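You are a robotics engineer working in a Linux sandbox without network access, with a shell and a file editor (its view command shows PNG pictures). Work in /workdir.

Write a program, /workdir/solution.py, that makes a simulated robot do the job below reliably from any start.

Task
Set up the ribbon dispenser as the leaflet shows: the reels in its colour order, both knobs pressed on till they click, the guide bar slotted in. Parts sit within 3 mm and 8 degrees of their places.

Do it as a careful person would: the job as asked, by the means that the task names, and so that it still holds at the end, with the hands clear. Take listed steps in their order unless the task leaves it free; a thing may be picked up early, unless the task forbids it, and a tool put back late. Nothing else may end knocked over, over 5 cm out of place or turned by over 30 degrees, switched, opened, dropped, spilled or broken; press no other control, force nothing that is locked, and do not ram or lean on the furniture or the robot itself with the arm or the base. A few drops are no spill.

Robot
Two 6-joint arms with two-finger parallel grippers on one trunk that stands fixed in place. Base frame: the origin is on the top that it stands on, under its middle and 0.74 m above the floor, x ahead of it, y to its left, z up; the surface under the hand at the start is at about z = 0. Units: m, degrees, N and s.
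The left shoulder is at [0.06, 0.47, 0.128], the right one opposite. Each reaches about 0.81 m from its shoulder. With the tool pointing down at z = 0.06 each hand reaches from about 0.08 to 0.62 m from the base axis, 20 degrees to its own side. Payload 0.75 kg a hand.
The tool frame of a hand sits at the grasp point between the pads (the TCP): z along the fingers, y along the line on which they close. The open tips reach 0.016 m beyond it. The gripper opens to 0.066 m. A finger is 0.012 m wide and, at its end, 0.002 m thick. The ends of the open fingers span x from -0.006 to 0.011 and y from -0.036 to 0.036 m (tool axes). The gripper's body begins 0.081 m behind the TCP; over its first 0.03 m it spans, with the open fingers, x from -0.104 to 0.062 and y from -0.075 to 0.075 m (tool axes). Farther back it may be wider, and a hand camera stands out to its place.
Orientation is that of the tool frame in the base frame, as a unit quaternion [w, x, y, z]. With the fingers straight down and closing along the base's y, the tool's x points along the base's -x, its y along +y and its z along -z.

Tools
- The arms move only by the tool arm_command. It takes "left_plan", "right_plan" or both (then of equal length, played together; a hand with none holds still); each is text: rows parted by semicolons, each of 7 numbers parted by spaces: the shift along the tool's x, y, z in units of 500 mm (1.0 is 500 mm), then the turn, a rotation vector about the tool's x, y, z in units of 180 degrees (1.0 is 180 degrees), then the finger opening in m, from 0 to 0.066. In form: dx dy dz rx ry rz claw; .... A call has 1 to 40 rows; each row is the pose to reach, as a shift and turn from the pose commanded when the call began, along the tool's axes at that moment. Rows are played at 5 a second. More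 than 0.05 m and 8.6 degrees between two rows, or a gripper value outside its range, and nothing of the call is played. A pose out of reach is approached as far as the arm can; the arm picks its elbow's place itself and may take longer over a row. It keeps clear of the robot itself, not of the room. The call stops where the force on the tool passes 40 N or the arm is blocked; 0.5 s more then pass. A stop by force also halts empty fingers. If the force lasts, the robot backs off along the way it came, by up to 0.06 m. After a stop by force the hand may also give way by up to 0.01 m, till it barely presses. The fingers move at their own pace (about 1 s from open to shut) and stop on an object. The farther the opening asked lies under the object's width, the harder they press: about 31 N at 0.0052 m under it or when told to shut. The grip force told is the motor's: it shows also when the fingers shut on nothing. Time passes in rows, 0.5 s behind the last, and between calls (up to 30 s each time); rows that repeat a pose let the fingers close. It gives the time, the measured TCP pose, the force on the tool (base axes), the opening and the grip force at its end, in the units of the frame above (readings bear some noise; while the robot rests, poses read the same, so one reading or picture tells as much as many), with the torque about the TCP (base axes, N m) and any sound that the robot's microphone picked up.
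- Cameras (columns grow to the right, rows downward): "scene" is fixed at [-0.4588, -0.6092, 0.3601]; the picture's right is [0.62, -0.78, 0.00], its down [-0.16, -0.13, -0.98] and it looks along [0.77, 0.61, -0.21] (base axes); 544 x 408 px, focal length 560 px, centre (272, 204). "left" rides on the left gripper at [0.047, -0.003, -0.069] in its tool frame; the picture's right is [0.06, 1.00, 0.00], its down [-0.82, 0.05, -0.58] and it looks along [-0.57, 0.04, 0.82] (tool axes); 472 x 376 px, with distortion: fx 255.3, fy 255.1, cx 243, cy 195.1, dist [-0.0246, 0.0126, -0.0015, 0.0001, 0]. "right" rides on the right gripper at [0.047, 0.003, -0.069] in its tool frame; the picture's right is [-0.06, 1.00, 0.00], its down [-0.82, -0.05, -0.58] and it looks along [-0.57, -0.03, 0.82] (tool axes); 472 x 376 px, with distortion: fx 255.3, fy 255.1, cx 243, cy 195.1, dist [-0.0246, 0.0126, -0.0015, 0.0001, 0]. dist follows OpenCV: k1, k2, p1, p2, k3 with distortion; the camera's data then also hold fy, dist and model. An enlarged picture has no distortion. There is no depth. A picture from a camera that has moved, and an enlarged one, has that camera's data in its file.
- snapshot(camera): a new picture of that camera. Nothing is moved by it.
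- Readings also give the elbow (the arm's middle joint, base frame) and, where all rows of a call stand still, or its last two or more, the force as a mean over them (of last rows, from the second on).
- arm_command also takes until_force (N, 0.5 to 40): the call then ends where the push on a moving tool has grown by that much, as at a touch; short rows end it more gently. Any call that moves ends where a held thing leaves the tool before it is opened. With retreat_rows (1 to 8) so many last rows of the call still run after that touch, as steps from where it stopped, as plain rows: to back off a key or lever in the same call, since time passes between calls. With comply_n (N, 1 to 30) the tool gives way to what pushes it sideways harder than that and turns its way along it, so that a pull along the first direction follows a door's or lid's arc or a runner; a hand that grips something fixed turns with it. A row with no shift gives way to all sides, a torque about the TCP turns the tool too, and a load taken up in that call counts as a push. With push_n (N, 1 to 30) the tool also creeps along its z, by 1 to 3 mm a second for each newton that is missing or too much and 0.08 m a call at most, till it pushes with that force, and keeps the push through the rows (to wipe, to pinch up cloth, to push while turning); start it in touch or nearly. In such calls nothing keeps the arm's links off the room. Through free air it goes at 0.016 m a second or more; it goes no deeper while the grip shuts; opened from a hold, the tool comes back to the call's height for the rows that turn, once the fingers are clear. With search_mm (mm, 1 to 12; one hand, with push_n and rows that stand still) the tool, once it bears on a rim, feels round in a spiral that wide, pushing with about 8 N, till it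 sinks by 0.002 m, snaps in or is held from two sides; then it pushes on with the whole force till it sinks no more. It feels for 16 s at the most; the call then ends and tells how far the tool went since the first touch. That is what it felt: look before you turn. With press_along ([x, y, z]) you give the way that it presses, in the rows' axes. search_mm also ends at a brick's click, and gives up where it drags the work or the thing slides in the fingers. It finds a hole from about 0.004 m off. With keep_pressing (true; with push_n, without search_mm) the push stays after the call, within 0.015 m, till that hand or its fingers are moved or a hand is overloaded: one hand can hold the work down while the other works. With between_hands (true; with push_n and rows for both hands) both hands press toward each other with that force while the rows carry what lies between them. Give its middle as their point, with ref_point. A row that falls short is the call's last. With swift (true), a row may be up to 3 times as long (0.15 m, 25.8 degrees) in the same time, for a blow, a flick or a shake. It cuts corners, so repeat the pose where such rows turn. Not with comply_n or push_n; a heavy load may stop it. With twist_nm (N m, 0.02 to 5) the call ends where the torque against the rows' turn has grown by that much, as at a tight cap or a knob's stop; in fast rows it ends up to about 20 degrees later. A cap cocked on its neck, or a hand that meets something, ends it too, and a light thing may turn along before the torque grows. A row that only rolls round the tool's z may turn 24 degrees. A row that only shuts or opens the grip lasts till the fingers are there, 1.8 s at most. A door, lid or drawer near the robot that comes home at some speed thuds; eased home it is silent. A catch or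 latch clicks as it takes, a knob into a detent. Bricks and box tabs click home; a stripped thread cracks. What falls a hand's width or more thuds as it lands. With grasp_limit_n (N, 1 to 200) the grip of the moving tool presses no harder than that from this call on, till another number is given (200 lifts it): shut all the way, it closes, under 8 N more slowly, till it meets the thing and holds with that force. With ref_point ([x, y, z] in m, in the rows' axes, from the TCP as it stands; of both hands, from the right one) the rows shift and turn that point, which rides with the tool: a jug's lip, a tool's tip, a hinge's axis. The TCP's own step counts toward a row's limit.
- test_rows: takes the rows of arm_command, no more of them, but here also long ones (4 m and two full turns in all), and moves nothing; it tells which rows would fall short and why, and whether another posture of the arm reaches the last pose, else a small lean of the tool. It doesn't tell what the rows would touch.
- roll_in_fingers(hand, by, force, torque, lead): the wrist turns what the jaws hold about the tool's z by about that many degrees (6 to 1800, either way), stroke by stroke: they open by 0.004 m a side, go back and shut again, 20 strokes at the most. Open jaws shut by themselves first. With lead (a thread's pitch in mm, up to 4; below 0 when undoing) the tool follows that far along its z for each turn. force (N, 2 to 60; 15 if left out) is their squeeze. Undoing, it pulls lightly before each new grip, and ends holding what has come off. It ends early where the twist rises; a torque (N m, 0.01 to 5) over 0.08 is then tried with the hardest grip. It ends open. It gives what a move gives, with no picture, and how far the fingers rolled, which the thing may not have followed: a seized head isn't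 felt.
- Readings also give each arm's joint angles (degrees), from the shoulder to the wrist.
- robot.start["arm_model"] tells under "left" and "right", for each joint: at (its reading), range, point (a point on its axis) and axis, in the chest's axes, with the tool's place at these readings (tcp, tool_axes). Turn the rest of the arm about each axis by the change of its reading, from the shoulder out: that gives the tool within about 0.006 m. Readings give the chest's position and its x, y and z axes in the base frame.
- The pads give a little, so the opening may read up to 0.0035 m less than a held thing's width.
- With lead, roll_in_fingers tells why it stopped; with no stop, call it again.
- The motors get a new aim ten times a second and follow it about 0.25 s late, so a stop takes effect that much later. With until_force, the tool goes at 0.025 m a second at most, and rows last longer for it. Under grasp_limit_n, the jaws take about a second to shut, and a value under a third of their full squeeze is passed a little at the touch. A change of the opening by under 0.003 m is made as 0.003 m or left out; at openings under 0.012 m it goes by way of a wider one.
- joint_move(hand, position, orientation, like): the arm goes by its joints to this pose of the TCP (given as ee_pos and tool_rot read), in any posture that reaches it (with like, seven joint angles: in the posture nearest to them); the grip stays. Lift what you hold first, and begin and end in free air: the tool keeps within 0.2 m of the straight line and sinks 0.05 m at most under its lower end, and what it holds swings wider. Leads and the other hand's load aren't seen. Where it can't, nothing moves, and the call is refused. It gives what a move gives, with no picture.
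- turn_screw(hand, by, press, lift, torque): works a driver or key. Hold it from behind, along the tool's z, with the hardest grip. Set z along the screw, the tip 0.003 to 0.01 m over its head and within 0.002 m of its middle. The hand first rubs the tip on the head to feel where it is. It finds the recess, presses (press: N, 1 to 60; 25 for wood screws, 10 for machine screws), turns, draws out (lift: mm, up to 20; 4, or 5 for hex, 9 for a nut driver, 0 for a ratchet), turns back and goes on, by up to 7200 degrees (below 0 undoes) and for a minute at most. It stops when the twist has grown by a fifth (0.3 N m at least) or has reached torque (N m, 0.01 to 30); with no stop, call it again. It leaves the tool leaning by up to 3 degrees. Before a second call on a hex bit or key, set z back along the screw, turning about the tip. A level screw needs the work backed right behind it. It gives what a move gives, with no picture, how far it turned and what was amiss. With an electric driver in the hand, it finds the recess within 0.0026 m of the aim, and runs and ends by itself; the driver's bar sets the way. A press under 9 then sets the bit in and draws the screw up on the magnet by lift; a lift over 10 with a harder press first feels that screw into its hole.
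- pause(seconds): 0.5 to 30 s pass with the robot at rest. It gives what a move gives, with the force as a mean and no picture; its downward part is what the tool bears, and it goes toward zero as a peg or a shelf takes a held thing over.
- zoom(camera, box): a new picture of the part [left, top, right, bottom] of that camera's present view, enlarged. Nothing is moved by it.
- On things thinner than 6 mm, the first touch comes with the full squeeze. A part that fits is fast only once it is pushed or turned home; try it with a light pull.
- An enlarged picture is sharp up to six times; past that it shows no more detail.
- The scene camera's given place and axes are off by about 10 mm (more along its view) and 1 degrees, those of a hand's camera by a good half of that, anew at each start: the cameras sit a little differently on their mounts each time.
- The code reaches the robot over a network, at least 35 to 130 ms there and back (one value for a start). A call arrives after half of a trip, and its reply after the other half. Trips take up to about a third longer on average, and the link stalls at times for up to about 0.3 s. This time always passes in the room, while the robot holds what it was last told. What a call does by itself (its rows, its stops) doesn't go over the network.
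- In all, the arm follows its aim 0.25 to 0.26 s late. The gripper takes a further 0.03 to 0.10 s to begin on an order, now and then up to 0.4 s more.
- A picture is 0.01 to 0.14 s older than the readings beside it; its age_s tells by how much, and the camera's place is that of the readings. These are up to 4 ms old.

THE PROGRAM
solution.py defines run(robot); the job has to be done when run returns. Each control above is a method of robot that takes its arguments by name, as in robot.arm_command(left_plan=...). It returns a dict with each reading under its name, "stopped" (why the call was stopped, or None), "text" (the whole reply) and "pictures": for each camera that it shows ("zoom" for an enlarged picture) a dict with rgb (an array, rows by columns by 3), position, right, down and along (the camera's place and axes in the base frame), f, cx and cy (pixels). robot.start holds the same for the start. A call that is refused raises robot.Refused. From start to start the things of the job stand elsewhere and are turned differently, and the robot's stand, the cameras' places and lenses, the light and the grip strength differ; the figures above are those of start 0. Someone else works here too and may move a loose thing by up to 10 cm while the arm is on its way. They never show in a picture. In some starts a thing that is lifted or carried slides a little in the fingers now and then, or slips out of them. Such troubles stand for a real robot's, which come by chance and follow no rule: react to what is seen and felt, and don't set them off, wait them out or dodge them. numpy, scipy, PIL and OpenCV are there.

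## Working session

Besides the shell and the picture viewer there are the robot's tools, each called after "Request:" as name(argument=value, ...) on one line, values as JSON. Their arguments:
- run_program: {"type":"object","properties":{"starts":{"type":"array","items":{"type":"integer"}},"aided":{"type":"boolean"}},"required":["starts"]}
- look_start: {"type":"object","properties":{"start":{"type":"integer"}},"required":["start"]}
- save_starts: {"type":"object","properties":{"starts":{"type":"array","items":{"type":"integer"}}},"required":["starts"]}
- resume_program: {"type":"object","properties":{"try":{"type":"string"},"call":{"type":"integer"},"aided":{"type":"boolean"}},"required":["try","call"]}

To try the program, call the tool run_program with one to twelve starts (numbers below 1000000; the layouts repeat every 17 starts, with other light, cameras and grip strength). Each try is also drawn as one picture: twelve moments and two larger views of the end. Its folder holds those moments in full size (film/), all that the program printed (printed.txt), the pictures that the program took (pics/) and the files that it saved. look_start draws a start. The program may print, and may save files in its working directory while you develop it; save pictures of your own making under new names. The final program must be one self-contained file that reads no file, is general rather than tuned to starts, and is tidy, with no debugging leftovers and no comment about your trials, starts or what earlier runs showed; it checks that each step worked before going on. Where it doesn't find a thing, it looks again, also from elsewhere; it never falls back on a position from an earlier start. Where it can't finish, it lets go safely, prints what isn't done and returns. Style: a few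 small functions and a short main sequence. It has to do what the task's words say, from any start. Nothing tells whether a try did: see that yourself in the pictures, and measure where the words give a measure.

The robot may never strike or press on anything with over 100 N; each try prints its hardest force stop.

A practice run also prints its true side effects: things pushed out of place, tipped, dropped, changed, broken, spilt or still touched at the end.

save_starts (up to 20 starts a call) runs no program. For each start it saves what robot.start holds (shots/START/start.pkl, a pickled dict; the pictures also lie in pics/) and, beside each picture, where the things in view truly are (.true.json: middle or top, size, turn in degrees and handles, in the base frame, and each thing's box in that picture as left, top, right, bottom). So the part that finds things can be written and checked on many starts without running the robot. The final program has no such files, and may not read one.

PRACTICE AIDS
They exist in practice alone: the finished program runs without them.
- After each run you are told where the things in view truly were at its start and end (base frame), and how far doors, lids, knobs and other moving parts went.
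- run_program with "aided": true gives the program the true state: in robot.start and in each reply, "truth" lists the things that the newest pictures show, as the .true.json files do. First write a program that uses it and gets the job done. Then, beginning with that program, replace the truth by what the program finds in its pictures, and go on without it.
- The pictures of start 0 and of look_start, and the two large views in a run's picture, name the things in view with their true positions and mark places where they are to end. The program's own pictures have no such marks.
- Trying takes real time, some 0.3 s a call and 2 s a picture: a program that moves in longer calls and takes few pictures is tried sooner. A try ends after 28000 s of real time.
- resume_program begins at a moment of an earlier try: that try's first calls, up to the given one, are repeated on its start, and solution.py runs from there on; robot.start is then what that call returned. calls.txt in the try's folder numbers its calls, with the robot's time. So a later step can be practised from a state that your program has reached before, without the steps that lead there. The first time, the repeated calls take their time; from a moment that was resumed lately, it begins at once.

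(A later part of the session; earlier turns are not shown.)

View /workdir/runs/002_start1/pics/000_scene.png

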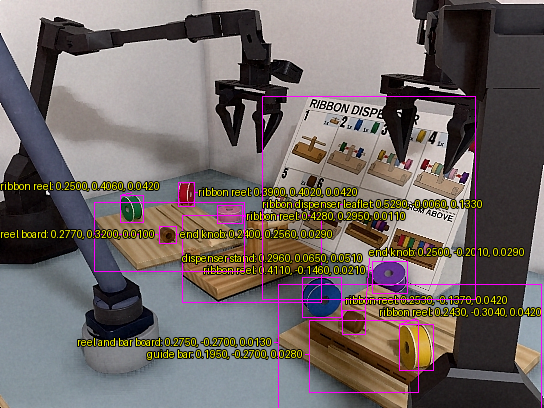

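```bash
cd /workdir; python3 -c "
import pickle,json
import numpy as np
from PIL import Image
for s in range(17):
    d=pickle.load(open(f'shots/{s}/start.pkl','rb'))
    t=json.load(open(f'shots/{s}/pics/000_scene.true.json'))
    p=d['pictures']['scene']
    print('---',s,d['left_ee_pos'],d['right_ee_pos'],p['position'],p['f'],p['rgb'].shape,d['pictures']['left']['f'],d['pictures']['left']['rgb'].shape,d['chest position'], d['arm_model']['left']['point'][1])
    for th in t['things']: print('  ',th['name'][:18].ljust(18),th['centre'],th['size'],th['yaw'],th['tilt'],th['foot_top_z'], {k:v for k,v in th.items() if k not in ('name','centre','size','yaw','tilt','foot_top_z','box')} or '')
"
```

```text
--- 0 [0.3402, 0.0941, 0.2569] [0.3357, -0.2494, 0.2772] [-0.4588 -0.6092  0.3601] 560.5 (408, 544, 3) 255.3 (376, 472, 3) [0.0, 0.0002, 0.128] [0.06, 0.47, 0.0]
   dispenser stand    [0.293, 0.051, 0.051] [0.224, 0.116, 0.102] -88.0 0 [0.0, 0.102] 
   ribbon reel        [0.375, 0.477, 0.042] [0.022, 0.054, 0.054] 132.0 0 [0.015, 0.069] 
   ribbon reel        [0.377, -0.143, 0.042] [0.022, 0.054, 0.054] -49.0 0 [0.015, 0.069] 
   ribbon reel        [0.237, 0.474, 0.042] [0.022, 0.054, 0.054] -138.0 0 [0.015, 0.069] 
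   ribbon reel        [0.3, -0.414, 0.011] [0.022, 0.054, 0.054] 129.0 90 [0.0, 0.022] 
   ribbon reel        [0.329, 0.387, 0.043] [0.022, 0.054, 0.054] -107.0 5 [0.014, 0.072] 
   ribbon reel        [0.358, -0.264, 0.042] [0.022, 0.054, 0.054] 176.0 0 [0.015, 0.069] 
   guide bar          [0.184, -0.219, 0.028] [0.2, 0.006, 0.026] -95.0 0 [0.015, 0.041] 
   end knob           [0.257, 0.294, 0.029] [0.028, 0.028, 0.023] -2.0 90 [0.015, 0.043] 
   end knob           [0.245, -0.154, 0.029] [0.028, 0.028, 0.023] 175.0 90 [0.015, 0.044] 
   ribbon dispenser l [0.519, 0.061, 0.133] [0.42, 0.193, 0.265] -91.0 0 [0.0, 0.265] 
   reel and bar board [0.263, -0.226, 0.013] [0.27, 0.22, 0.025] -95.0 0 [0.0, 0.025] 
   reel board         [0.284, 0.363, 0.01] [0.27, 0.22, 0.02] -93.0 0 [0.0, 0.02] 
--- 1 [0.3343, 0.1114, 0.2222] [0.3431, -0.2383, 0.2582] [-0.2953 -0.6185  0.4355] 560.5 (408, 544, 3) 255.3 (376, 472, 3) [0.0, -0.0001, 0.128] [0.06, 0.47, 0.0]
   dispenser stand    [0.296, 0.065, 0.051] [0.224, 0.116, 0.102] 174.0 0 [0.0, 0.102] 
   ribbon reel        [0.39, 0.402, 0.042] [0.022, 0.054, 0.054] -51.0 0 [0.015, 0.069] 
   ribbon reel        [0.243, -0.304, 0.042] [0.022, 0.054, 0.054] -34.0 0 [0.015, 0.069] 
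   ribbon reel        [0.25, 0.406, 0.042] [0.022, 0.054, 0.054] -180.0 0 [0.015, 0.069] 
   ribbon reel        [0.253, -0.137, 0.042] [0.022, 0.054, 0.054] 65.0 0 [0.015, 0.069] 
   ribbon reel        [0.428, 0.295, 0.011] [0.022, 0.054, 0.054] -115.0 90 [0.0, 0.022] 
   ribbon reel        [0.411, -0.146, 0.021] [0.022, 0.054, 0.054] -170.0 67 [-0.001, 0.043] 
   guide bar          [0.195, -0.27, 0.028] [0.2, 0.006, 0.026] -90.0 0 [0.015, 0.041] 
   end knob           [0.24, 0.256, 0.029] [0.028, 0.028, 0.023] -11.0 90 [0.015, 0.044] 
   end knob           [0.25, -0.201, 0.029] [0.028, 0.028, 0.023] 180.0 90 [0.015, 0.044] 
   reel and bar board [0.275, -0.27, 0.013] [0.27, 0.22, 0.025] -90.0 0 [0.0, 0.025] 
   ribbon dispenser l [0.529, -0.006, 0.133] [0.42, 0.193, 0.265] -90.0 0 [0.0, 0.265] 
   reel board         [0.277, 0.32, 0.01] [0.27, 0.22, 0.02] -101.0 0 [0.0, 0.02] 
--- 2 [0.3944, 0.4686, 0.218] [0.3562, -0.3299, 0.2246] [-0.1496  0.373   0.9793] 490.4 (408, 544, 3) 255.3 (376, 472, 3) [0.0, 0.0, 0.1281] [0.06, 0.47, 0.0]
   dispenser stand    [0.286, 0.023, 0.051] [0.224, 0.116, 0.102] -46.0 0 [0.0, 0.102] 
   ribbon reel        [0.293, 0.413, 0.042] [0.022, 0.054, 0.054] -75.0 0 [0.015, 0.069] 
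   ribbon reel        [0.311, -0.328, 0.042] [0.022, 0.054, 0.054] -62.0 0 [0.015, 0.069] 
   ribbon reel        [0.452, 0.209, 0.011] [0.022, 0.054, 0.054] 149.0 90 [0.0, 0.022] 
   ribbon reel        [0.315, -0.569, 0.027] [0.022, 0.054, 0.054] 172.0 3 [-0.001, 0.056] 
   ribbon reel        [0.416, 0.379, 0.042] [0.022, 0.054, 0.054] 180.0 0 [0.015, 0.069] 
   ribbon reel        [0.424, -0.288, 0.042] [0.022, 0.054, 0.054] 34.0 0 [0.015, 0.069] 
   guide bar          [0.249, -0.257, 0.028] [0.2, 0.006, 0.026] -92.0 0 [0.015, 0.041] 
   end knob           [0.286, 0.238, 0.029] [0.028, 0.028, 0.023] -1.0 90 [0.015, 0.044] 
   end knob           [0.307, -0.19, 0.029] [0.028, 0.028, 0.023] 177.0 90 [0.015, 0.044] 
   reel and bar board [0.329, -0.261, 0.013] [0.27, 0.22, 0.025] -92.0 0 [0.0, 0.025] 
   reel board         [0.312, 0.307, 0.01] [0.27, 0.22, 0.02] -91.0 0 [0.0, 0.02] 
   ribbon dispenser l [0.575, 0.042, 0.133] [0.42, 0.193, 0.265] -91.0 0 [0.0, 0.265] 
--- 3 [0.2865, 0.0224, 0.2214] [0.4421, -0.3565, 0.2236] [-0.5369 -0.8676  0.7   ] 560.5 (408, 544, 3) 255.3 (376, 472, 3) [-0.0, 0.0001, 0.1278] [0.06, 0.47, 0.0]
   dispenser stand    [0.291, 0.003, 0.051] [0.224, 0.116, 0.102] 170.0 0 [0.0, 0.102] 
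   ribbon reel        [0.414, 0.42, 0.011] [0.022, 0.054, 0.054] 36.0 90 [0.0, 0.022] 
   ribbon reel        [0.477, -0.413, 0.042] [0.022, 0.054, 0.054] 32.0 26 [0.006, 0.078] 
   ribbon reel        [0.349, 0.343, 0.042] [0.022, 0.054, 0.054] -12.0 0 [0.015, 0.069] 
   ribbon reel        [0.373, -0.345, 0.042] [0.022, 0.054, 0.054] -179.0 33 [0.005, 0.079] 
   ribbon reel        [0.459, 0.243, 0.042] [0.022, 0.054, 0.054] 39.0 0 [0.015, 0.069] 
   ribbon reel        [0.498, -0.208, 0.024] [0.022, 0.054, 0.054] 45.0 67 [-0.007, 0.055] 
   guide bar          [0.29, -0.306, 0.028] [0.2, 0.006, 0.026] -86.0 0 [0.015, 0.041] 
   end knob           [0.338, 0.182, 0.029] [0.028, 0.028, 0.023] -2.0 90 [0.015, 0.044] 
   end knob           [0.34, -0.232, 0.029] [0.028, 0.028, 0.023] -176.0 90 [0.015, 0.044] 
   reel and bar board [0.37, -0.3, 0.013] [0.27, 0.22, 0.025] -86.0 0 [0.0, 0.025] 
   reel board         [0.365, 0.251, 0.01] [0.27, 0.22, 0.02] -92.0 0 [0.0, 0.02] 
   ribbon dispenser l [0.613, 0.011, 0.133] [0.42, 0.193, 0.265] -92.0 0 [0.0, 0.265] 
--- 4 [0.3404, 0.0899, 0.2224] [0.3601, -0.2104, 0.2238] [-0.2159 -0.6542  0.415 ] 560.5 (408, 544, 3) 255.3 (376, 472, 3) [0.0001, 0.0, 0.128] [0.06, 0.47, 0.0]
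   dispenser stand    [0.288, 0.023, 0.051] [0.224, 0.116, 0.102] 111.0 0 [0.0, 0.102] 
   ribbon reel        [0.282, 0.433, 0.042] [0.022, 0.054, 0.054] 133.0 0 [0.015, 0.069] 
   ribbon reel        [0.383, -0.326, 0.042] [0.022, 0.054, 0.054] 96.0 0 [0.015, 0.069] 
   ribbon reel        [0.451, 0.228, 0.011] [0.022, 0.054, 0.054] -44.0 90 [0.0, 0.022] 
   ribbon reel        [0.462, -0.243, 0.011] [0.022, 0.054, 0.054] -48.0 90 [0.0, 0.022] 
   ribbon reel        [0.468, 0.375, 0.011] [0.022, 0.054, 0.054] 141.0 90 [0.0, 0.022] 
   ribbon reel        [0.445, -0.192, 0.011] [0.022, 0.054, 0.054] 85.0 90 [0.0, 0.022] 
   guide bar          [0.223, -0.283, 0.028] [0.2, 0.006, 0.026] -94.0 0 [0.015, 0.041] 
   end knob           [0.284, 0.261, 0.029] [0.028, 0.028, 0.023] -5.0 90 [0.015, 0.044] 
   end knob           [0.283, -0.218, 0.029] [0.028, 0.028, 0.023] 176.0 90 [0.015, 0.044] 
   reel and bar board [0.302, -0.289, 0.013] [0.27, 0.22, 0.025] -94.0 0 [0.0, 0.025] 
   ribbon dispenser l [0.571, 0.031, 0.133] [0.42, 0.193, 0.265] -91.0 0 [0.0, 0.265] 
   reel board         [0.314, 0.328, 0.01] [0.27, 0.22, 0.02] -95.0 0 [0.0, 0.02] 
--- 5 [0.3959, 0.4716, 0.2634] [0.3108, -0.3874, 0.2719] [-0.0234 -0.2201  1.0394] 447.2 (408, 544, 3) 255.3 (376, 472, 3) [0.0002, 0.0001, 0.1281] [0.06, 0.47, 0.0]
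   dispenser stand    [0.253, -0.005, 0.051] [0.224, 0.116, 0.102] 26.0 0 [0.0, 0.102] 
   ribbon reel        [0.383, 0.297, 0.044] [0.022, 0.054, 0.054] 27.0 0 [0.017, 0.071] 
   ribbon reel        [0.4, -0.285, 0.042] [0.022, 0.054, 0.054] -1.0 0 [0.015, 0.069] 
   ribbon reel        [0.295, 0.395, 0.042] [0.022, 0.054, 0.054] -124.0 0 [0.015, 0.069] 
   ribbon reel        [0.349, -0.401, 0.042] [0.022, 0.054, 0.054] 88.0 6 [0.012, 0.071] 
   ribbon reel        [0.419, 0.224, 0.042] [0.022, 0.054, 0.054] 159.0 0 [0.015, 0.069] 
   ribbon reel        [0.317, -0.314, 0.042] [0.022, 0.054, 0.054] -178.0 0 [0.015, 0.069] 
   guide bar          [0.227, -0.288, 0.028] [0.2, 0.006, 0.026] -92.0 0 [0.015, 0.041] 
   end knob           [0.307, 0.23, 0.029] [0.028, 0.028, 0.023] -5.0 90 [0.015, 0.044] 
   end knob           [0.284, -0.22, 0.029] [0.028, 0.028, 0.023] 178.0 90 [0.015, 0.044] 
   reel and bar board [0.307, -0.291, 0.013] [0.27, 0.22, 0.025] -92.0 0 [0.0, 0.025] 
   reel board         [0.338, 0.297, 0.01] [0.27, 0.22, 0.02] -95.0 0 [0.0, 0.02] 
--- 6 [0.348, 0.0535, 0.2222] [0.3565, -0.2176, 0.2245] [-0.2841 -0.5965  0.4125] 560.5 (408, 544, 3) 255.3 (376, 472, 3) [0.0001, -0.0, 0.128] [0.06, 0.47, 0.0]
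   dispenser stand    [0.303, 0.016, 0.051] [0.224, 0.116, 0.102] 167.0 0 [0.0, 0.102] 
   ribbon reel        [0.325, 0.481, 0.042] [0.022, 0.054, 0.054] -130.0 0 [0.015, 0.069] 
   ribbon reel        [0.472, -0.28, 0.042] [0.022, 0.054, 0.054] -9.0 12 [0.01, 0.074] 
   ribbon reel        [0.332, 0.247, 0.042] [0.022, 0.054, 0.054] -84.0 0 [0.015, 0.069] 
   ribbon reel        [0.356, -0.234, 0.042] [0.022, 0.054, 0.054] 102.0 13 [0.01, 0.074] 
   ribbon reel        [0.427, 0.409, 0.042] [0.022, 0.054, 0.054] -175.0 0 [0.015, 0.069] 
   ribbon reel        [0.367, -0.319, 0.042] [0.022, 0.054, 0.054] 136.0 68 [0.007, 0.077] 
   guide bar          [0.298, -0.27, 0.028] [0.2, 0.006, 0.026] -82.0 0 [0.015, 0.041] 
   end knob           [0.331, 0.286, 0.029] [0.028, 0.028, 0.023] 4.0 90 [0.015, 0.044] 
   end knob           [0.344, -0.194, 0.029] [0.028, 0.028, 0.023] -173.0 90 [0.015, 0.044] 
   reel and bar board [0.378, -0.26, 0.013] [0.27, 0.22, 0.025] -82.0 0 [0.0, 0.025] 
   ribbon dispenser l [0.621, 0.02, 0.133] [0.42, 0.193, 0.265] -90.0 0 [0.0, 0.265] 
   reel board         [0.351, 0.357, 0.01] [0.27, 0.22, 0.02] -87.0 0 [0.0, 0.02] 
--- 7 [0.3496, 0.045, 0.2219] [0.2729, -0.2263, 0.3269] [-0.3961 -0.6661  0.5835] 531.2 (408, 544, 3) 255.3 (376, 472, 3) [-0.0, -0.0002, 0.1281] [0.06, 0.47, 0.0]
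   dispenser stand    [0.282, 0.036, 0.051] [0.224, 0.116, 0.102] 30.0 0 [0.0, 0.102] 
   ribbon reel        [0.44, 0.428, 0.042] [0.022, 0.054, 0.054] -130.0 0 [0.015, 0.069] 
   ribbon reel        [0.293, -0.336, 0.042] [0.022, 0.054, 0.054] 134.0 0 [0.015, 0.069] 
   ribbon reel        [0.39, 0.215, 0.042] [0.022, 0.054, 0.054] 177.0 0 [0.015, 0.069] 
   ribbon reel        [0.377, -0.508, 0.027] [0.022, 0.054, 0.054] -12.0 41 [-0.011, 0.065] 
   ribbon reel        [0.407, 0.33, 0.042] [0.022, 0.054, 0.054] -65.0 0 [0.015, 0.069] 
   ribbon reel        [0.37, -0.145, 0.042] [0.022, 0.054, 0.054] -90.0 1 [0.015, 0.069] 
   guide bar          [0.245, -0.22, 0.028] [0.2, 0.006, 0.026] -90.0 0 [0.015, 0.041] 
   end knob           [0.284, 0.284, 0.029] [0.028, 0.028, 0.023] -9.0 90 [0.015, 0.044] 
   end knob           [0.3, -0.151, 0.029] [0.028, 0.028, 0.023] 180.0 90 [0.015, 0.044] 
   ribbon dispenser l [0.57, 0.046, 0.133] [0.42, 0.193, 0.265] -92.0 0 [0.0, 0.265] 
   reel and bar board [0.325, -0.22, 0.013] [0.27, 0.22, 0.025] -90.0 0 [0.0, 0.025] 
   reel board         [0.319, 0.348, 0.01] [0.27, 0.22, 0.02] -99.0 0 [0.0, 0.02] 
--- 8 [0.3447, 0.0758, 0.2472] [0.3443, -0.2368, 0.2511] [-0.4418 -0.8194  0.6882] 560.5 (408, 544, 3) 255.3 (376, 472, 3) [0.0001, 0.0001, 0.128] [0.06, 0.47, 0.0]
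   dispenser stand    [0.28, 0.051, 0.051] [0.224, 0.116, 0.102] -95.0 0 [0.0, 0.102] 
   ribbon reel        [0.344, 0.483, 0.042] [0.022, 0.054, 0.054] 132.0 0 [0.015, 0.069] 
   ribbon reel        [0.259, -0.223, 0.042] [0.022, 0.054, 0.054] 66.0 0 [0.015, 0.069] 
   ribbon reel        [0.383, 0.395, 0.042] [0.022, 0.054, 0.054] 168.0 0 [0.015, 0.069] 
   ribbon reel        [0.432, -0.305, 0.011] [0.022, 0.054, 0.054] 2.0 90 [0.0, 0.022] 
   ribbon reel        [0.262, 0.478, 0.042] [0.022, 0.054, 0.054] -56.0 0 [0.015, 0.069] 
   ribbon reel        [0.541, -0.255, 0.027] [0.022, 0.054, 0.054] 95.0 41 [-0.011, 0.065] 
   guide bar          [0.2, -0.229, 0.028] [0.2, 0.006, 0.026] -94.0 0 [0.015, 0.041] 
   end knob           [0.24, 0.295, 0.029] [0.028, 0.028, 0.023] -9.0 90 [0.015, 0.044] 
   end knob           [0.26, -0.163, 0.029] [0.028, 0.028, 0.023] 176.0 90 [0.015, 0.044] 
   ribbon dispenser l [0.525, 0.065, 0.133] [0.42, 0.193, 0.265] -90.0 0 [0.0, 0.265] 
   reel and bar board [0.28, -0.234, 0.013] [0.27, 0.22, 0.025] -94.0 0 [0.0, 0.025] 
   reel board         [0.276, 0.359, 0.01] [0.27, 0.22, 0.02] -100.0 0 [0.0, 0.02] 
--- 9 [0.3445, 0.0729, 0.2216] [0.3296, -0.2578, 0.2848] [-0.3016 -0.5545  0.4635] 560.5 (408, 544, 3) 255.3 (376, 472, 3) [0.0003, 0.0, 0.1279] [0.06, 0.47, 0.0]
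   dispenser stand    [0.333, 0.063, 0.051] [0.224, 0.116, 0.102] -52.0 0 [0.0, 0.102] 
   ribbon reel        [0.423, 0.491, 0.042] [0.022, 0.054, 0.054] 111.0 0 [0.015, 0.069] 
   ribbon reel        [0.444, -0.314, 0.042] [0.022, 0.054, 0.054] -18.0 0 [0.015, 0.069] 
   ribbon reel        [0.478, 0.282, 0.042] [0.022, 0.054, 0.054] 3.0 0 [0.015, 0.069] 
   ribbon reel        [0.336, -0.342, 0.042] [0.022, 0.054, 0.054] 177.0 0 [0.015, 0.069] 
   ribbon reel        [0.46, 0.361, 0.042] [0.022, 0.054, 0.054] -164.0 0 [0.015, 0.069] 
   ribbon reel        [0.455, -0.144, 0.042] [0.022, 0.054, 0.054] 126.0 0 [0.015, 0.069] 
   guide bar          [0.269, -0.234, 0.028] [0.2, 0.006, 0.026] -99.0 0 [0.015, 0.041] 
   end knob           [0.338, 0.305, 0.029] [0.028, 0.028, 0.023] 11.0 90 [0.015, 0.044] 
   end knob           [0.335, -0.174, 0.029] [0.028, 0.028, 0.023] 171.0 90 [0.015, 0.044] 
   reel and bar board [0.348, -0.246, 0.013] [0.27, 0.22, 0.025] -99.0 0 [0.0, 0.025] 
   ribbon dispenser l [0.622, 0.066, 0.133] [0.42, 0.193, 0.265] -90.0 0 [0.0, 0.265] 
   reel board         [0.349, 0.378, 0.01] [0.27, 0.22, 0.02] -79.0 0 [0.0, 0.02] 
--- 10 [0.3345, 0.112, 0.2228] [0.3198, -0.1478, 0.2237] [-0.1159  0.0046  1.429 ] 560.5 (408, 544, 3) 255.3 (376, 472, 3) [0.0001, 0.0, 0.1281] [0.06, 0.47, 0.0]
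   dispenser stand    [0.277, 0.101, 0.051] [0.224, 0.116, 0.102] 9.0 0 [0.0, 0.102] 
   ribbon reel        [0.313, -0.252, 0.042] [0.022, 0.054, 0.054] 169.0 0 [0.015, 0.069] 
   ribbon reel        [0.397, 0.193, 0.023] [0.022, 0.054, 0.054] -159.0 68 [-0.006, 0.052] 
   ribbon reel        [0.413, -0.156, 0.042] [0.022, 0.054, 0.054] -37.0 0 [0.015, 0.069] 
   ribbon reel        [0.395, 0.53, 0.011] [0.022, 0.054, 0.054] -76.0 90 [0.0, 0.022] 
   ribbon reel        [0.438, -0.302, 0.042] [0.022, 0.054, 0.054] -58.0 0 [0.015, 0.069] 
   guide bar          [0.238, -0.203, 0.028] [0.2, 0.006, 0.026] -80.0 0 [0.015, 0.041] 
   end knob           [0.304, 0.28, 0.029] [0.028, 0.028, 0.023] 5.0 90 [0.015, 0.044] 
   end knob           [0.281, -0.126, 0.029] [0.028, 0.028, 0.023] -170.0 90 [0.015, 0.044] 
   reel and bar board [0.317, -0.19, 0.013] [0.27, 0.22, 0.025] -80.0 0 [0.0, 0.025] 
   ribbon dispenser l [0.566, 0.038, 0.133] [0.42, 0.193, 0.265] -89.0 0 [0.0, 0.265] 
   reel board         [0.322, 0.351, 0.01] [0.27, 0.22, 0.02] -85.0 0 [0.0, 0.02] 
--- 11 [0.2865, 0.0374, 0.2707] [0.2944, -0.1965, 0.2998] [-0.076   0.0186  0.6516] 228.2 (408, 544, 3) 255.3 (376, 472, 3) [0.0, 0.0002, 0.128] [0.06, 0.47, 0.0]
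   dispenser stand    [0.289, 0.059, 0.051] [0.224, 0.116, 0.102] 47.0 0 [0.0, 0.102] 
   ribbon reel        [0.515, -0.35, 0.011] [0.022, 0.054, 0.054] -88.0 90 [0.0, 0.022] 
   ribbon reel        [0.659, -0.213, 0.027] [0.022, 0.054, 0.054] -87.0 7 [-0.003, 0.057] 
   ribbon reel        [0.51, 0.205, 0.011] [0.022, 0.054, 0.054] 138.0 90 [0.0, 0.022] 
   ribbon reel        [0.357, -0.321, 0.042] [0.022, 0.054, 0.054] 145.0 0 [0.015, 0.069] 
   guide bar          [0.293, -0.254, 0.028] [0.2, 0.006, 0.026] -92.0 0 [0.015, 0.041] 
   end knob           [0.333, 0.3, 0.029] [0.028, 0.028, 0.023] 1.0 90 [0.015, 0.044] 
   end knob           [0.35, -0.186, 0.029] [0.028, 0.028, 0.023] 178.0 90 [0.015, 0.044] 
   reel and bar board [0.372, -0.257, 0.013] [0.27, 0.22, 0.025] -92.0 0 [0.0, 0.025] 
   ribbon dispenser l [0.633, 0.086, 0.133] [0.42, 0.193, 0.265] -90.0 0 [0.0, 0.265] 
   reel board         [0.357, 0.37, 0.01] [0.27, 0.22, 0.02] -90.0 0 [0.0, 0.02] 
--- 12 [0.2846, 0.0501, 0.2653] [0.3356, -0.2482, 0.2245] [-0.2713 -0.6954  0.5003] 551.1 (408, 544, 3) 255.3 (376, 472, 3) [0.0001, 0.0, 0.1282] [0.06, 0.47, 0.0]
   dispenser stand    [0.225, 0.028, 0.051] [0.224, 0.116, 0.102] 47.0 0 [0.0, 0.102] 
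   ribbon reel        [0.416, 0.237, 0.024] [0.022, 0.054, 0.054] 149.0 69 [-0.006, 0.053] 
   ribbon reel        [0.37, -0.266, 0.042] [0.022, 0.054, 0.054] -99.0 0 [0.015, 0.069] 
   ribbon reel        [0.384, 0.372, 0.041] [0.022, 0.054, 0.054] -22.0 14 [0.008, 0.075] 
   ribbon reel        [0.367, -0.377, 0.042] [0.022, 0.054, 0.054] -42.0 0 [0.015, 0.069] 
   ribbon reel        [0.246, 0.436, 0.042] [0.022, 0.054, 0.054] -46.0 17 [0.008, 0.076] 
   ribbon reel        [0.268, -0.159, 0.042] [0.022, 0.054, 0.054] 62.0 0 [0.015, 0.069] 
   guide bar          [0.198, -0.287, 0.028] [0.2, 0.006, 0.026] -87.0 0 [0.015, 0.041] 
   end knob           [0.256, 0.242, 0.029] [0.028, 0.028, 0.023] 1.0 90 [0.015, 0.044] 
   end knob           [0.25, -0.216, 0.029] [0.028, 0.028, 0.023] -178.0 90 [0.015, 0.044] 
   reel and bar board [0.278, -0.284, 0.013] [0.27, 0.22, 0.025] -87.0 0 [0.0, 0.025] 
   ribbon dispenser l [0.525, 0.015, 0.133] [0.42, 0.193, 0.265] -90.0 0 [0.0, 0.265] 
   reel board         [0.28, 0.312, 0.01] [0.27, 0.22, 0.02] -89.0 0 [0.0, 0.02] 
--- 13 [0.3443, 0.0735, 0.2207] [0.3508, -0.2252, 0.2233] [-0.081   0.0036  0.6434] 248.8 (408, 544, 3) 255.3 (376, 472, 3) [-0.0001, -0.0001, 0.1279] [0.06, 0.47, 0.0]
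   dispenser stand    [0.315, 0.015, 0.051] [0.224, 0.116, 0.102] -90.0 0 [0.0, 0.102] 
   ribbon reel        [0.571, 0.372, 0.027] [0.022, 0.054, 0.054] -84.0 32 [-0.01, 0.064] 
   ribbon reel        [0.411, -0.2, 0.042] [0.022, 0.054, 0.054] 171.0 30 [0.005, 0.079] 
   ribbon reel        [0.41, 0.218, 0.042] [0.022, 0.054, 0.054] -65.0 0 [0.015, 0.069] 
   ribbon reel        [0.376, -0.356, 0.042] [0.022, 0.054, 0.054] -150.0 9 [0.011, 0.073] 
   ribbon reel        [0.406, 0.441, 0.042] [0.022, 0.054, 0.054] -12.0 0 [0.015, 0.069] 
   ribbon reel        [0.327, -0.116, 0.024] [0.022, 0.054, 0.054] -90.0 60 [-0.005, 0.054] 
   guide bar          [0.232, -0.257, 0.028] [0.2, 0.006, 0.026] -104.0 0 [0.015, 0.041] 
   end knob           [0.282, 0.254, 0.029] [0.028, 0.028, 0.023] 3.0 90 [0.015, 0.044] 
   end knob           [0.303, -0.204, 0.029] [0.028, 0.028, 0.023] 165.0 90 [0.015, 0.044] 
   reel and bar board [0.31, -0.277, 0.013] [0.27, 0.22, 0.025] -104.0 0 [0.0, 0.025] 
   ribbon dispenser l [0.576, -0.02, 0.133] [0.42, 0.193, 0.265] -91.0 0 [0.0, 0.265] 
   reel board         [0.304, 0.324, 0.01] [0.27, 0.22, 0.02] -88.0 0 [0.0, 0.02] 
--- 14 [0.3485, 0.0503, 0.2217] [0.2791, -0.2185, 0.2949] [-0.1803 -0.6882  0.4989] 512.1 (408, 544, 3) 255.3 (376, 472, 3) [-0.0002, -0.0001, 0.1282] [0.06, 0.47, 0.0]
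   dispenser stand    [0.219, 0.066, 0.051] [0.224, 0.116, 0.102] -69.0 0 [0.0, 0.102] 
   ribbon reel        [0.428, 0.479, 0.011] [0.022, 0.054, 0.054] -40.0 90 [0.0, 0.022] 
   ribbon reel        [0.357, -0.354, 0.042] [0.022, 0.054, 0.054] 100.0 0 [0.015, 0.069] 
   ribbon reel        [0.228, 0.468, 0.042] [0.022, 0.054, 0.054] 152.0 0 [0.015, 0.069] 
   ribbon reel        [0.506, -0.29, 0.027] [0.022, 0.054, 0.054] 92.0 77 [-0.005, 0.06] 
   ribbon reel        [0.239, 0.241, 0.042] [0.022, 0.054, 0.054] 97.0 0 [0.015, 0.069] 
   ribbon reel        [0.357, -0.123, 0.042] [0.022, 0.054, 0.054] 23.0 0 [0.015, 0.069] 
   guide bar          [0.181, -0.239, 0.028] [0.2, 0.006, 0.026] -92.0 0 [0.015, 0.041] 
   end knob           [0.239, -0.172, 0.029] [0.028, 0.028, 0.023] 177.0 90 [0.015, 0.044] 
   ribbon dispenser l [0.512, 0.13, 0.133] [0.42, 0.193, 0.265] -87.0 0 [0.0, 0.265] 
   reel and bar board [0.261, -0.243, 0.013] [0.27, 0.22, 0.025] -92.0 0 [0.0, 0.025] 
   reel board         [0.271, 0.355, 0.01] [0.27, 0.22, 0.02] -92.0 0 [0.0, 0.02] 
--- 15 [0.3407, 0.0898, 0.2222] [0.3665, -0.2966, 0.2242] [-0.1588  0.2048  1.394 ] 560.5 (408, 544, 3) 255.3 (376, 472, 3) [-0.0001, -0.0, 0.128] [0.06, 0.47, 0.0]
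   dispenser stand    [0.257, 0.053, 0.051] [0.224, 0.116, 0.102] -4.0 0 [0.0, 0.102] 
   ribbon reel        [0.392, 0.136, 0.011] [0.022, 0.054, 0.054] -86.0 90 [0.0, 0.022] 
   ribbon reel        [0.395, -0.125, 0.011] [0.022, 0.054, 0.054] -94.0 90 [0.0, 0.022] 
   ribbon reel        [0.428, 0.335, 0.042] [0.022, 0.054, 0.054] -105.0 0 [0.015, 0.069] 
   ribbon reel        [0.589, -0.359, 0.027] [0.022, 0.054, 0.054] 87.0 42 [-0.011, 0.065] 
   ribbon reel        [0.3, 0.438, 0.042] [0.022, 0.054, 0.054] 132.0 0 [0.015, 0.069] 
   ribbon reel        [0.367, -0.31, 0.043] [0.022, 0.054, 0.054] -69.0 6 [0.014, 0.072] 
   guide bar          [0.244, -0.31, 0.028] [0.2, 0.006, 0.026] -88.0 0 [0.015, 0.041] 
   end knob           [0.297, 0.237, 0.029] [0.028, 0.028, 0.023] 1.0 90 [0.015, 0.044] 
   end knob           [0.296, -0.239, 0.029] [0.028, 0.028, 0.023] -178.0 90 [0.015, 0.043] 
   reel and bar board [0.324, -0.307, 0.013] [0.27, 0.22, 0.025] -88.0 0 [0.0, 0.025] 
   ribbon dispenser l [0.572, -0.022, 0.133] [0.42, 0.193, 0.265] -92.0 0 [0.0, 0.265] 
   reel board         [0.321, 0.307, 0.01] [0.27, 0.22, 0.02] -89.0 0 [0.0, 0.02] 
--- 16 [0.3268, 0.133, 0.2231] [0.3111, -0.1683, 0.2734] [-0.1685  0.3648  1.3734] 560.5 (408, 544, 3) 255.3 (376, 472, 3) [-0.0, -0.0, 0.1279] [0.06, 0.47, 0.0]
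   dispenser stand    [0.271, 0.043, 0.051] [0.224, 0.116, 0.102] 8.0 0 [0.0, 0.102] 
   ribbon reel        [0.306, 0.526, 0.011] [0.022, 0.054, 0.054] -131.0 90 [0.0, 0.022] 
   ribbon reel        [0.412, -0.157, 0.021] [0.022, 0.054, 0.054] -157.0 68 [-0.003, 0.044] 
   ribbon reel        [0.405, 0.222, 0.018] [0.022, 0.054, 0.054] 171.0 74 [0.0, 0.037] 
   ribbon reel        [0.255, -0.317, 0.042] [0.022, 0.054, 0.054] -153.0 0 [0.015, 0.069] 
   ribbon reel        [0.259, -0.097, 0.042] [0.022, 0.054, 0.054] -1.0 0 [0.015, 0.069] 
   guide bar          [0.195, -0.22, 0.028] [0.2, 0.006, 0.026] -90.0 0 [0.015, 0.041] 
   end knob           [0.247, 0.281, 0.029] [0.028, 0.028, 0.023] -2.0 90 [0.015, 0.044] 
   end knob           [0.251, -0.15, 0.029] [0.028, 0.028, 0.023] 180.0 90 [0.015, 0.044] 
   ribbon dispenser l [0.525, 0.065, 0.133] [0.42, 0.193, 0.265] -90.0 0 [0.0, 0.265] 
   reel and bar board [0.275, -0.22, 0.013] [0.27, 0.22, 0.025] -90.0 0 [0.0, 0.025] 
   reel board         [0.274, 0.349, 0.01] [0.27, 0.22, 0.02] -92.0 0 [0.0, 0.02] 
```

```bash
cd /workdir; mkdir -p v; python3 -c "
import pickle,json
import numpy as np, cv2
from PIL import Image
ims=[]
for s in range(2,14):
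    d=pickle.load(open(f'shots/{s}/start.pkl','rb'))
    ims.append(cv2.resize(d['pictures']['scene']['rgb'],(500,375)))
Image.fromarray(np.vstack([np.hstack(ims[i*4:i*4+4]) for i in range(3)])).save('v/a.png')
"
```

```text
(no output)
```

View /workdir/v/a.png

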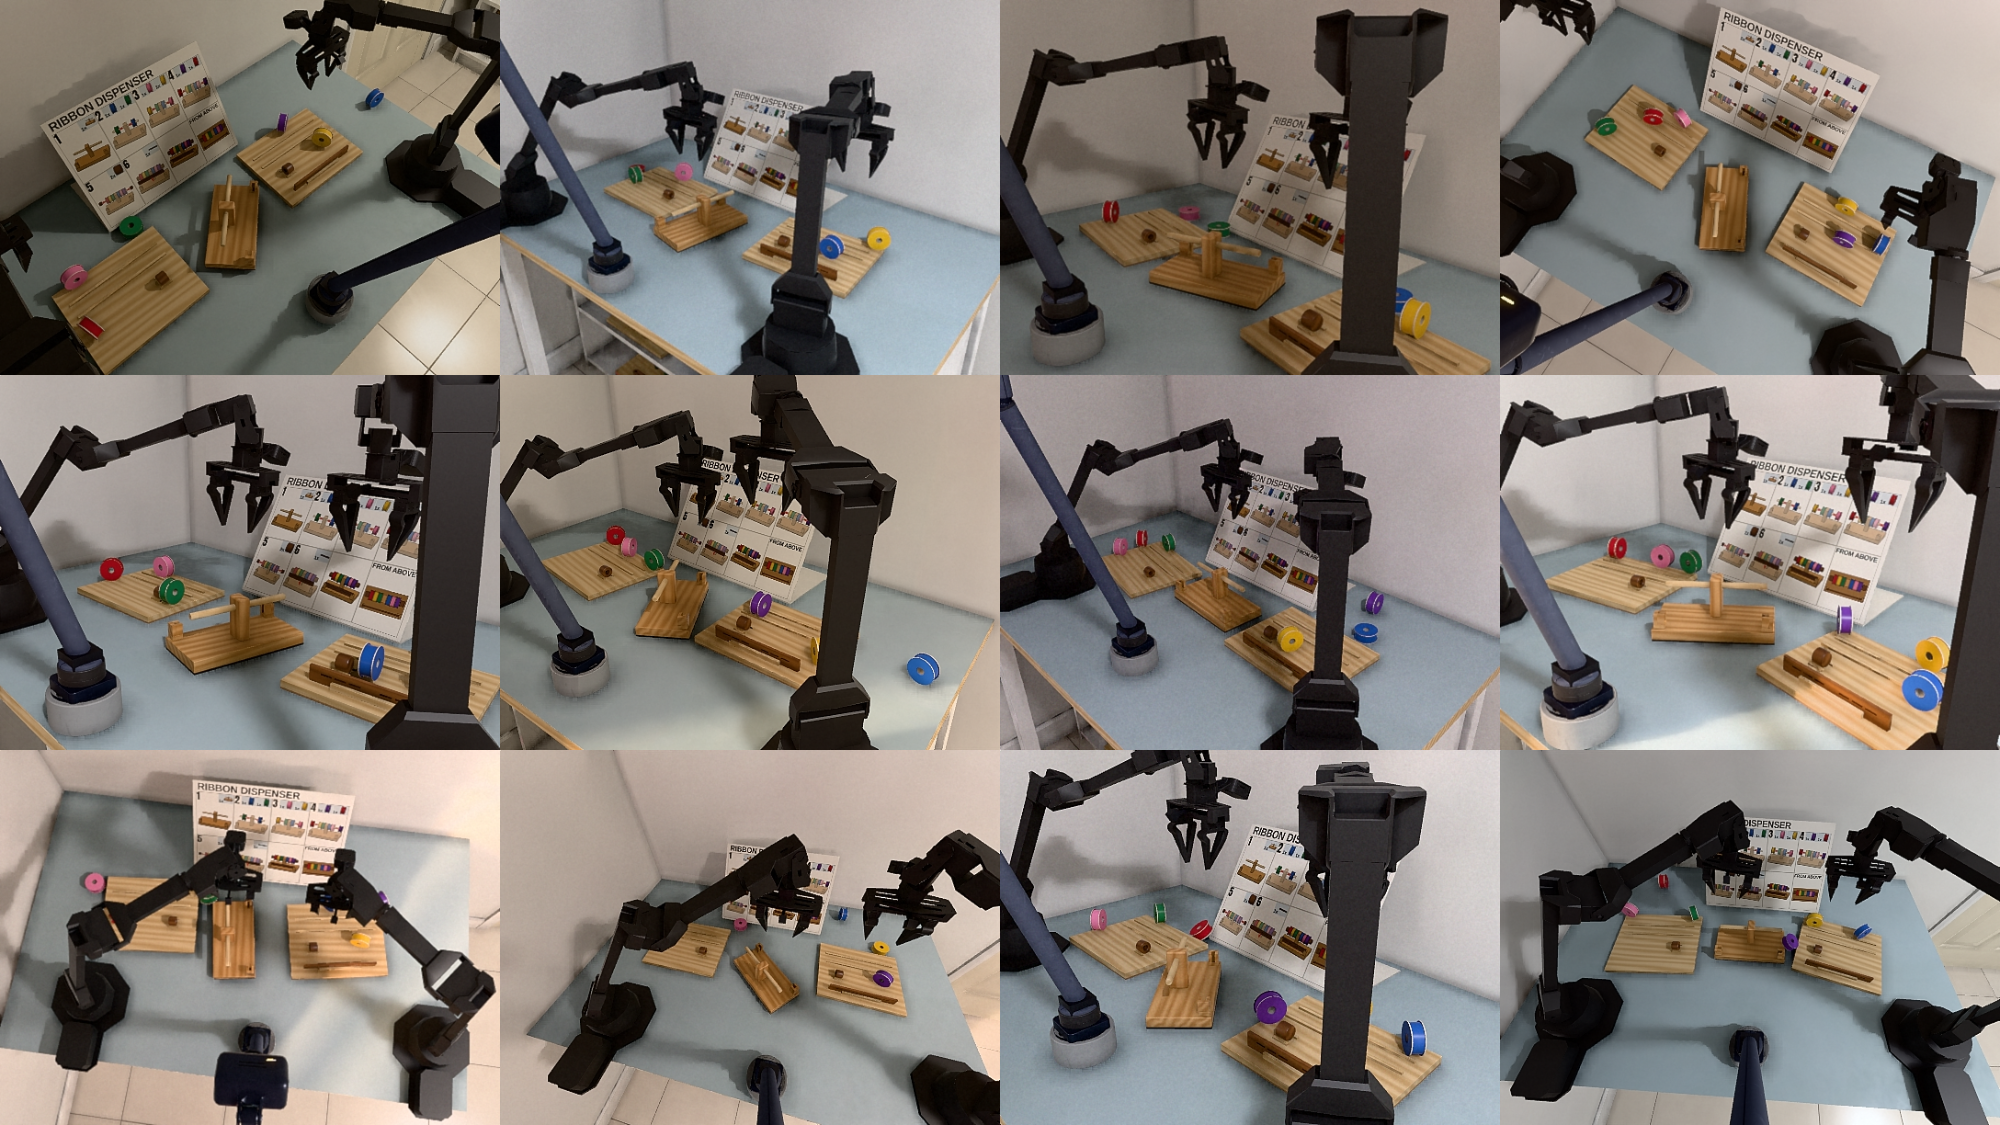

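```bash
cd /workdir; cat > solution.py <<'E'
import numpy as np, time, os, sys
def run(robot):
    print(dir(robot), os.getcwd(), sys.version)
    tr = robot.start.get('truth'); print(tr)
    t=time.time()
    for box in ([215,5,420,190],[225,20,325,100],[310,50,410,130],[215,65,315,145],[290,105,390,185],[195,170,295,280],[290,210,400,310],[300,230,350,270],[150,140,200,180],[90,100,220,160]):
        r=robot.zoom(camera='scene',box=box)
        p=r['pictures']['zoom']
        print({k:(v if k!='rgb' else v.shape) for k,v in p.items()}, time.time()-t)
    print(r['text']); print(r.keys())
    r=robot.snapshot(camera='left'); print(r['text']); print(r.keys())
    r=robot.arm_command(left_plan='0 0 -0.02 0 0 0 0.066'); print(r['text']); print(r.keys(), r['pictures'].keys(), time.time()-t)
    r=robot.test_rows(left_plan='0 0 -0.02 0 0 0 0.066; -1 0 0 0 0 0 0.066'); print(r)
E
```

```text
(no output)
```

Request:
run_program(starts=[5], aided=true)

```text
start 5: the program ran to its end; ended at 3 s after 13 calls; force stops 0; side effects: none; picture: runs/003_start5/film.png
truly, at the start (base frame, m): dispenser stand middle [0.253, -0.005, 0.051], turned 26.0 degrees; ribbon reel middle [0.383, 0.297, 0.044], turned 27.0 degrees; ribbon reel middle [0.4, -0.285, 0.042], turned -1.0 degrees; ribbon reel middle [0.295, 0.395, 0.042], turned -124.0 degrees; ribbon reel middle [0.349, -0.401, 0.042], turned 88.0 degrees; ribbon reel middle [0.419, 0.224, 0.042], turned 159.0 degrees; ribbon reel middle [0.317, -0.314, 0.042], turned -178.0 degrees; guide bar middle [0.227, -0.288, 0.028], turned -92.0 degrees; end knob middle [0.307, 0.23, 0.029], turned -5.0 degrees; end knob middle [0.284, -0.22, 0.029], turned 178.0 degrees; reel and bar board middle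 [0.307, -0.291, 0.013], turned -92.0 degrees; reel board middle [0.338, 0.297, 0.01], turned -95.0 degrees
truly, at the end (base frame, m): dispenser stand middle [0.253, -0.005, 0.051], turned 26.0 degrees; ribbon reel middle [0.383, 0.297, 0.044], turned 27.0 degrees; ribbon reel middle [0.4, -0.285, 0.042], turned -1.0 degrees; ribbon reel middle [0.295, 0.395, 0.042], turned -124.0 degrees; ribbon reel middle [0.349, -0.401, 0.042], turned 88.0 degrees; ribbon reel middle [0.419, 0.224, 0.042], turned 159.0 degrees; ribbon reel middle [0.317, -0.314, 0.042], turned -178.0 degrees; guide bar middle [0.227, -0.288, 0.028], turned -92.0 degrees; end knob middle [0.307, 0.23, 0.029], turned -5.0 degrees; end knob middle [0.284, -0.22, 0.029], turned 178.0 degrees; reel and bar board middle [0.307, -0.291, 0.013], turned -92.0 degrees; reel board middle [0.338, 0.297, 0.01], turned -95.0 degrees
rce', 'left_moment', 'left_gripper_width', 'left_gripper_force', 'left_joint angles', 'left_elbow', 'right_ee_pos', 'right_tool_rot', 'right_force', 'right_moment', 'right_gripper_width', 'right_gripper_force', 'right_joint angles', 'right_elbow', "left joints allow a turn about the tool's z of", 'chest position', 'chest axes', 'truth', 'pictures']) dict_keys([]) 3.726579189300537
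{'stopped': None, 'text': 'left hand would fall short: row 2 (row 2: joint 5 at its end (1 is at the shoulder); short by 0.346 m and 0.0 degrees; no clear posture reaches the last pose from here)', 'left hand would fall short': 'row 2 (row 2: joint 5 at its end (1 is at the shoulder); short by 0.346 m and 0.0 degrees; no clear posture reaches the last pose from here)', 'truth': [{'name': 'dispenser stand', 'centre': [0.253, -0.005, 0.051], 'size': [0.224, 0.116, 0.102], 'yaw': 26.0, 'tilt': 0, 'foot_top_z': [0.0, 0.102]}, {'name': 'ribbon reel', 'centre': [0.383, 0.297, 0.044], 'size': [0.022, 0.054, 0.054], 'yaw': 27.0, 'tilt': 0, 'foot_top_z': [0.017, 0.071]}, {'name': 'ribbon reel', 'centre': [0.4, -0.285, 0.042], 'size': [0.022, 0.054, 0.054], 'yaw': -1.0, 'tilt': 0, 'foot_top_z': [0.015, 0.069]}, {'name': 'ribbon reel', 'centre': [0.295, 0.395, 0.042], 'size': [0.022, 0.054, 0.054], 'yaw': -124.0, 'tilt': 0, 'foot_top_z': [0.015, 0.069]}, {'name': 'ribbon reel', 'centre': [0.349, -0.401, 0.042], 'size': [0.022, 0.054, 0.054], 'yaw': 88.0, 'tilt': 6, 'foot_top_z': [0.012, 0.071]}, {'name': 'ribbon reel', 'centre': [0.419, 0.224, 0.042], 'size': [0.022, 0.054, 0.054], 'yaw': 159.0, 'tilt': 0, 'foot_top_z': [0.015, 0.069]}, {'name': 'ribbon reel', 'centre': [0.317, -0.314, 0.042], 'size': [0.022, 0.054, 0.054], 'yaw': -178.0, 'tilt': 0, 'foot_top_z': [0.015, 0.069]}, {'name': 'guide bar', 'centre': [0.227, -0.288, 0.028], 'size': [0.2, 0.006, 0.026], 'yaw': -92.0, 'tilt': 0, 'foot_top_z': [0.015, 0.041]}, {'name': 'end knob', 'centre': [0.307, 0.23, 0.029], 'size': [0.028, 0.028, 0.023], 'yaw': -5.0, 'tilt': 90, 'foot_top_z': [0.015, 0.044]}, {'name': 'end knob', 'centre': [0.284, -0.22, 0.029], 'size': [0.028, 0.028, 0.023], 'yaw': 178.0, 'tilt': 90, 'foot_top_z': [0.015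, 0.044]}, {'name': 'reel and bar board', 'centre': [0.307, -0.291, 0.013], 'size': [0.27, 0.22, 0.025], 'yaw': -92.0, 'tilt': 0, 'foot_top_z': [0.0, 0.025]}, {'name': 'reel board', 'centre': [0.338, 0.297, 0.01], 'size': [0.27, 0.22, 0.02], 'yaw': -95.0, 'tilt': 0, 'foot_top_z': [0.0, 0.02]}], 'pictures': {}}
```

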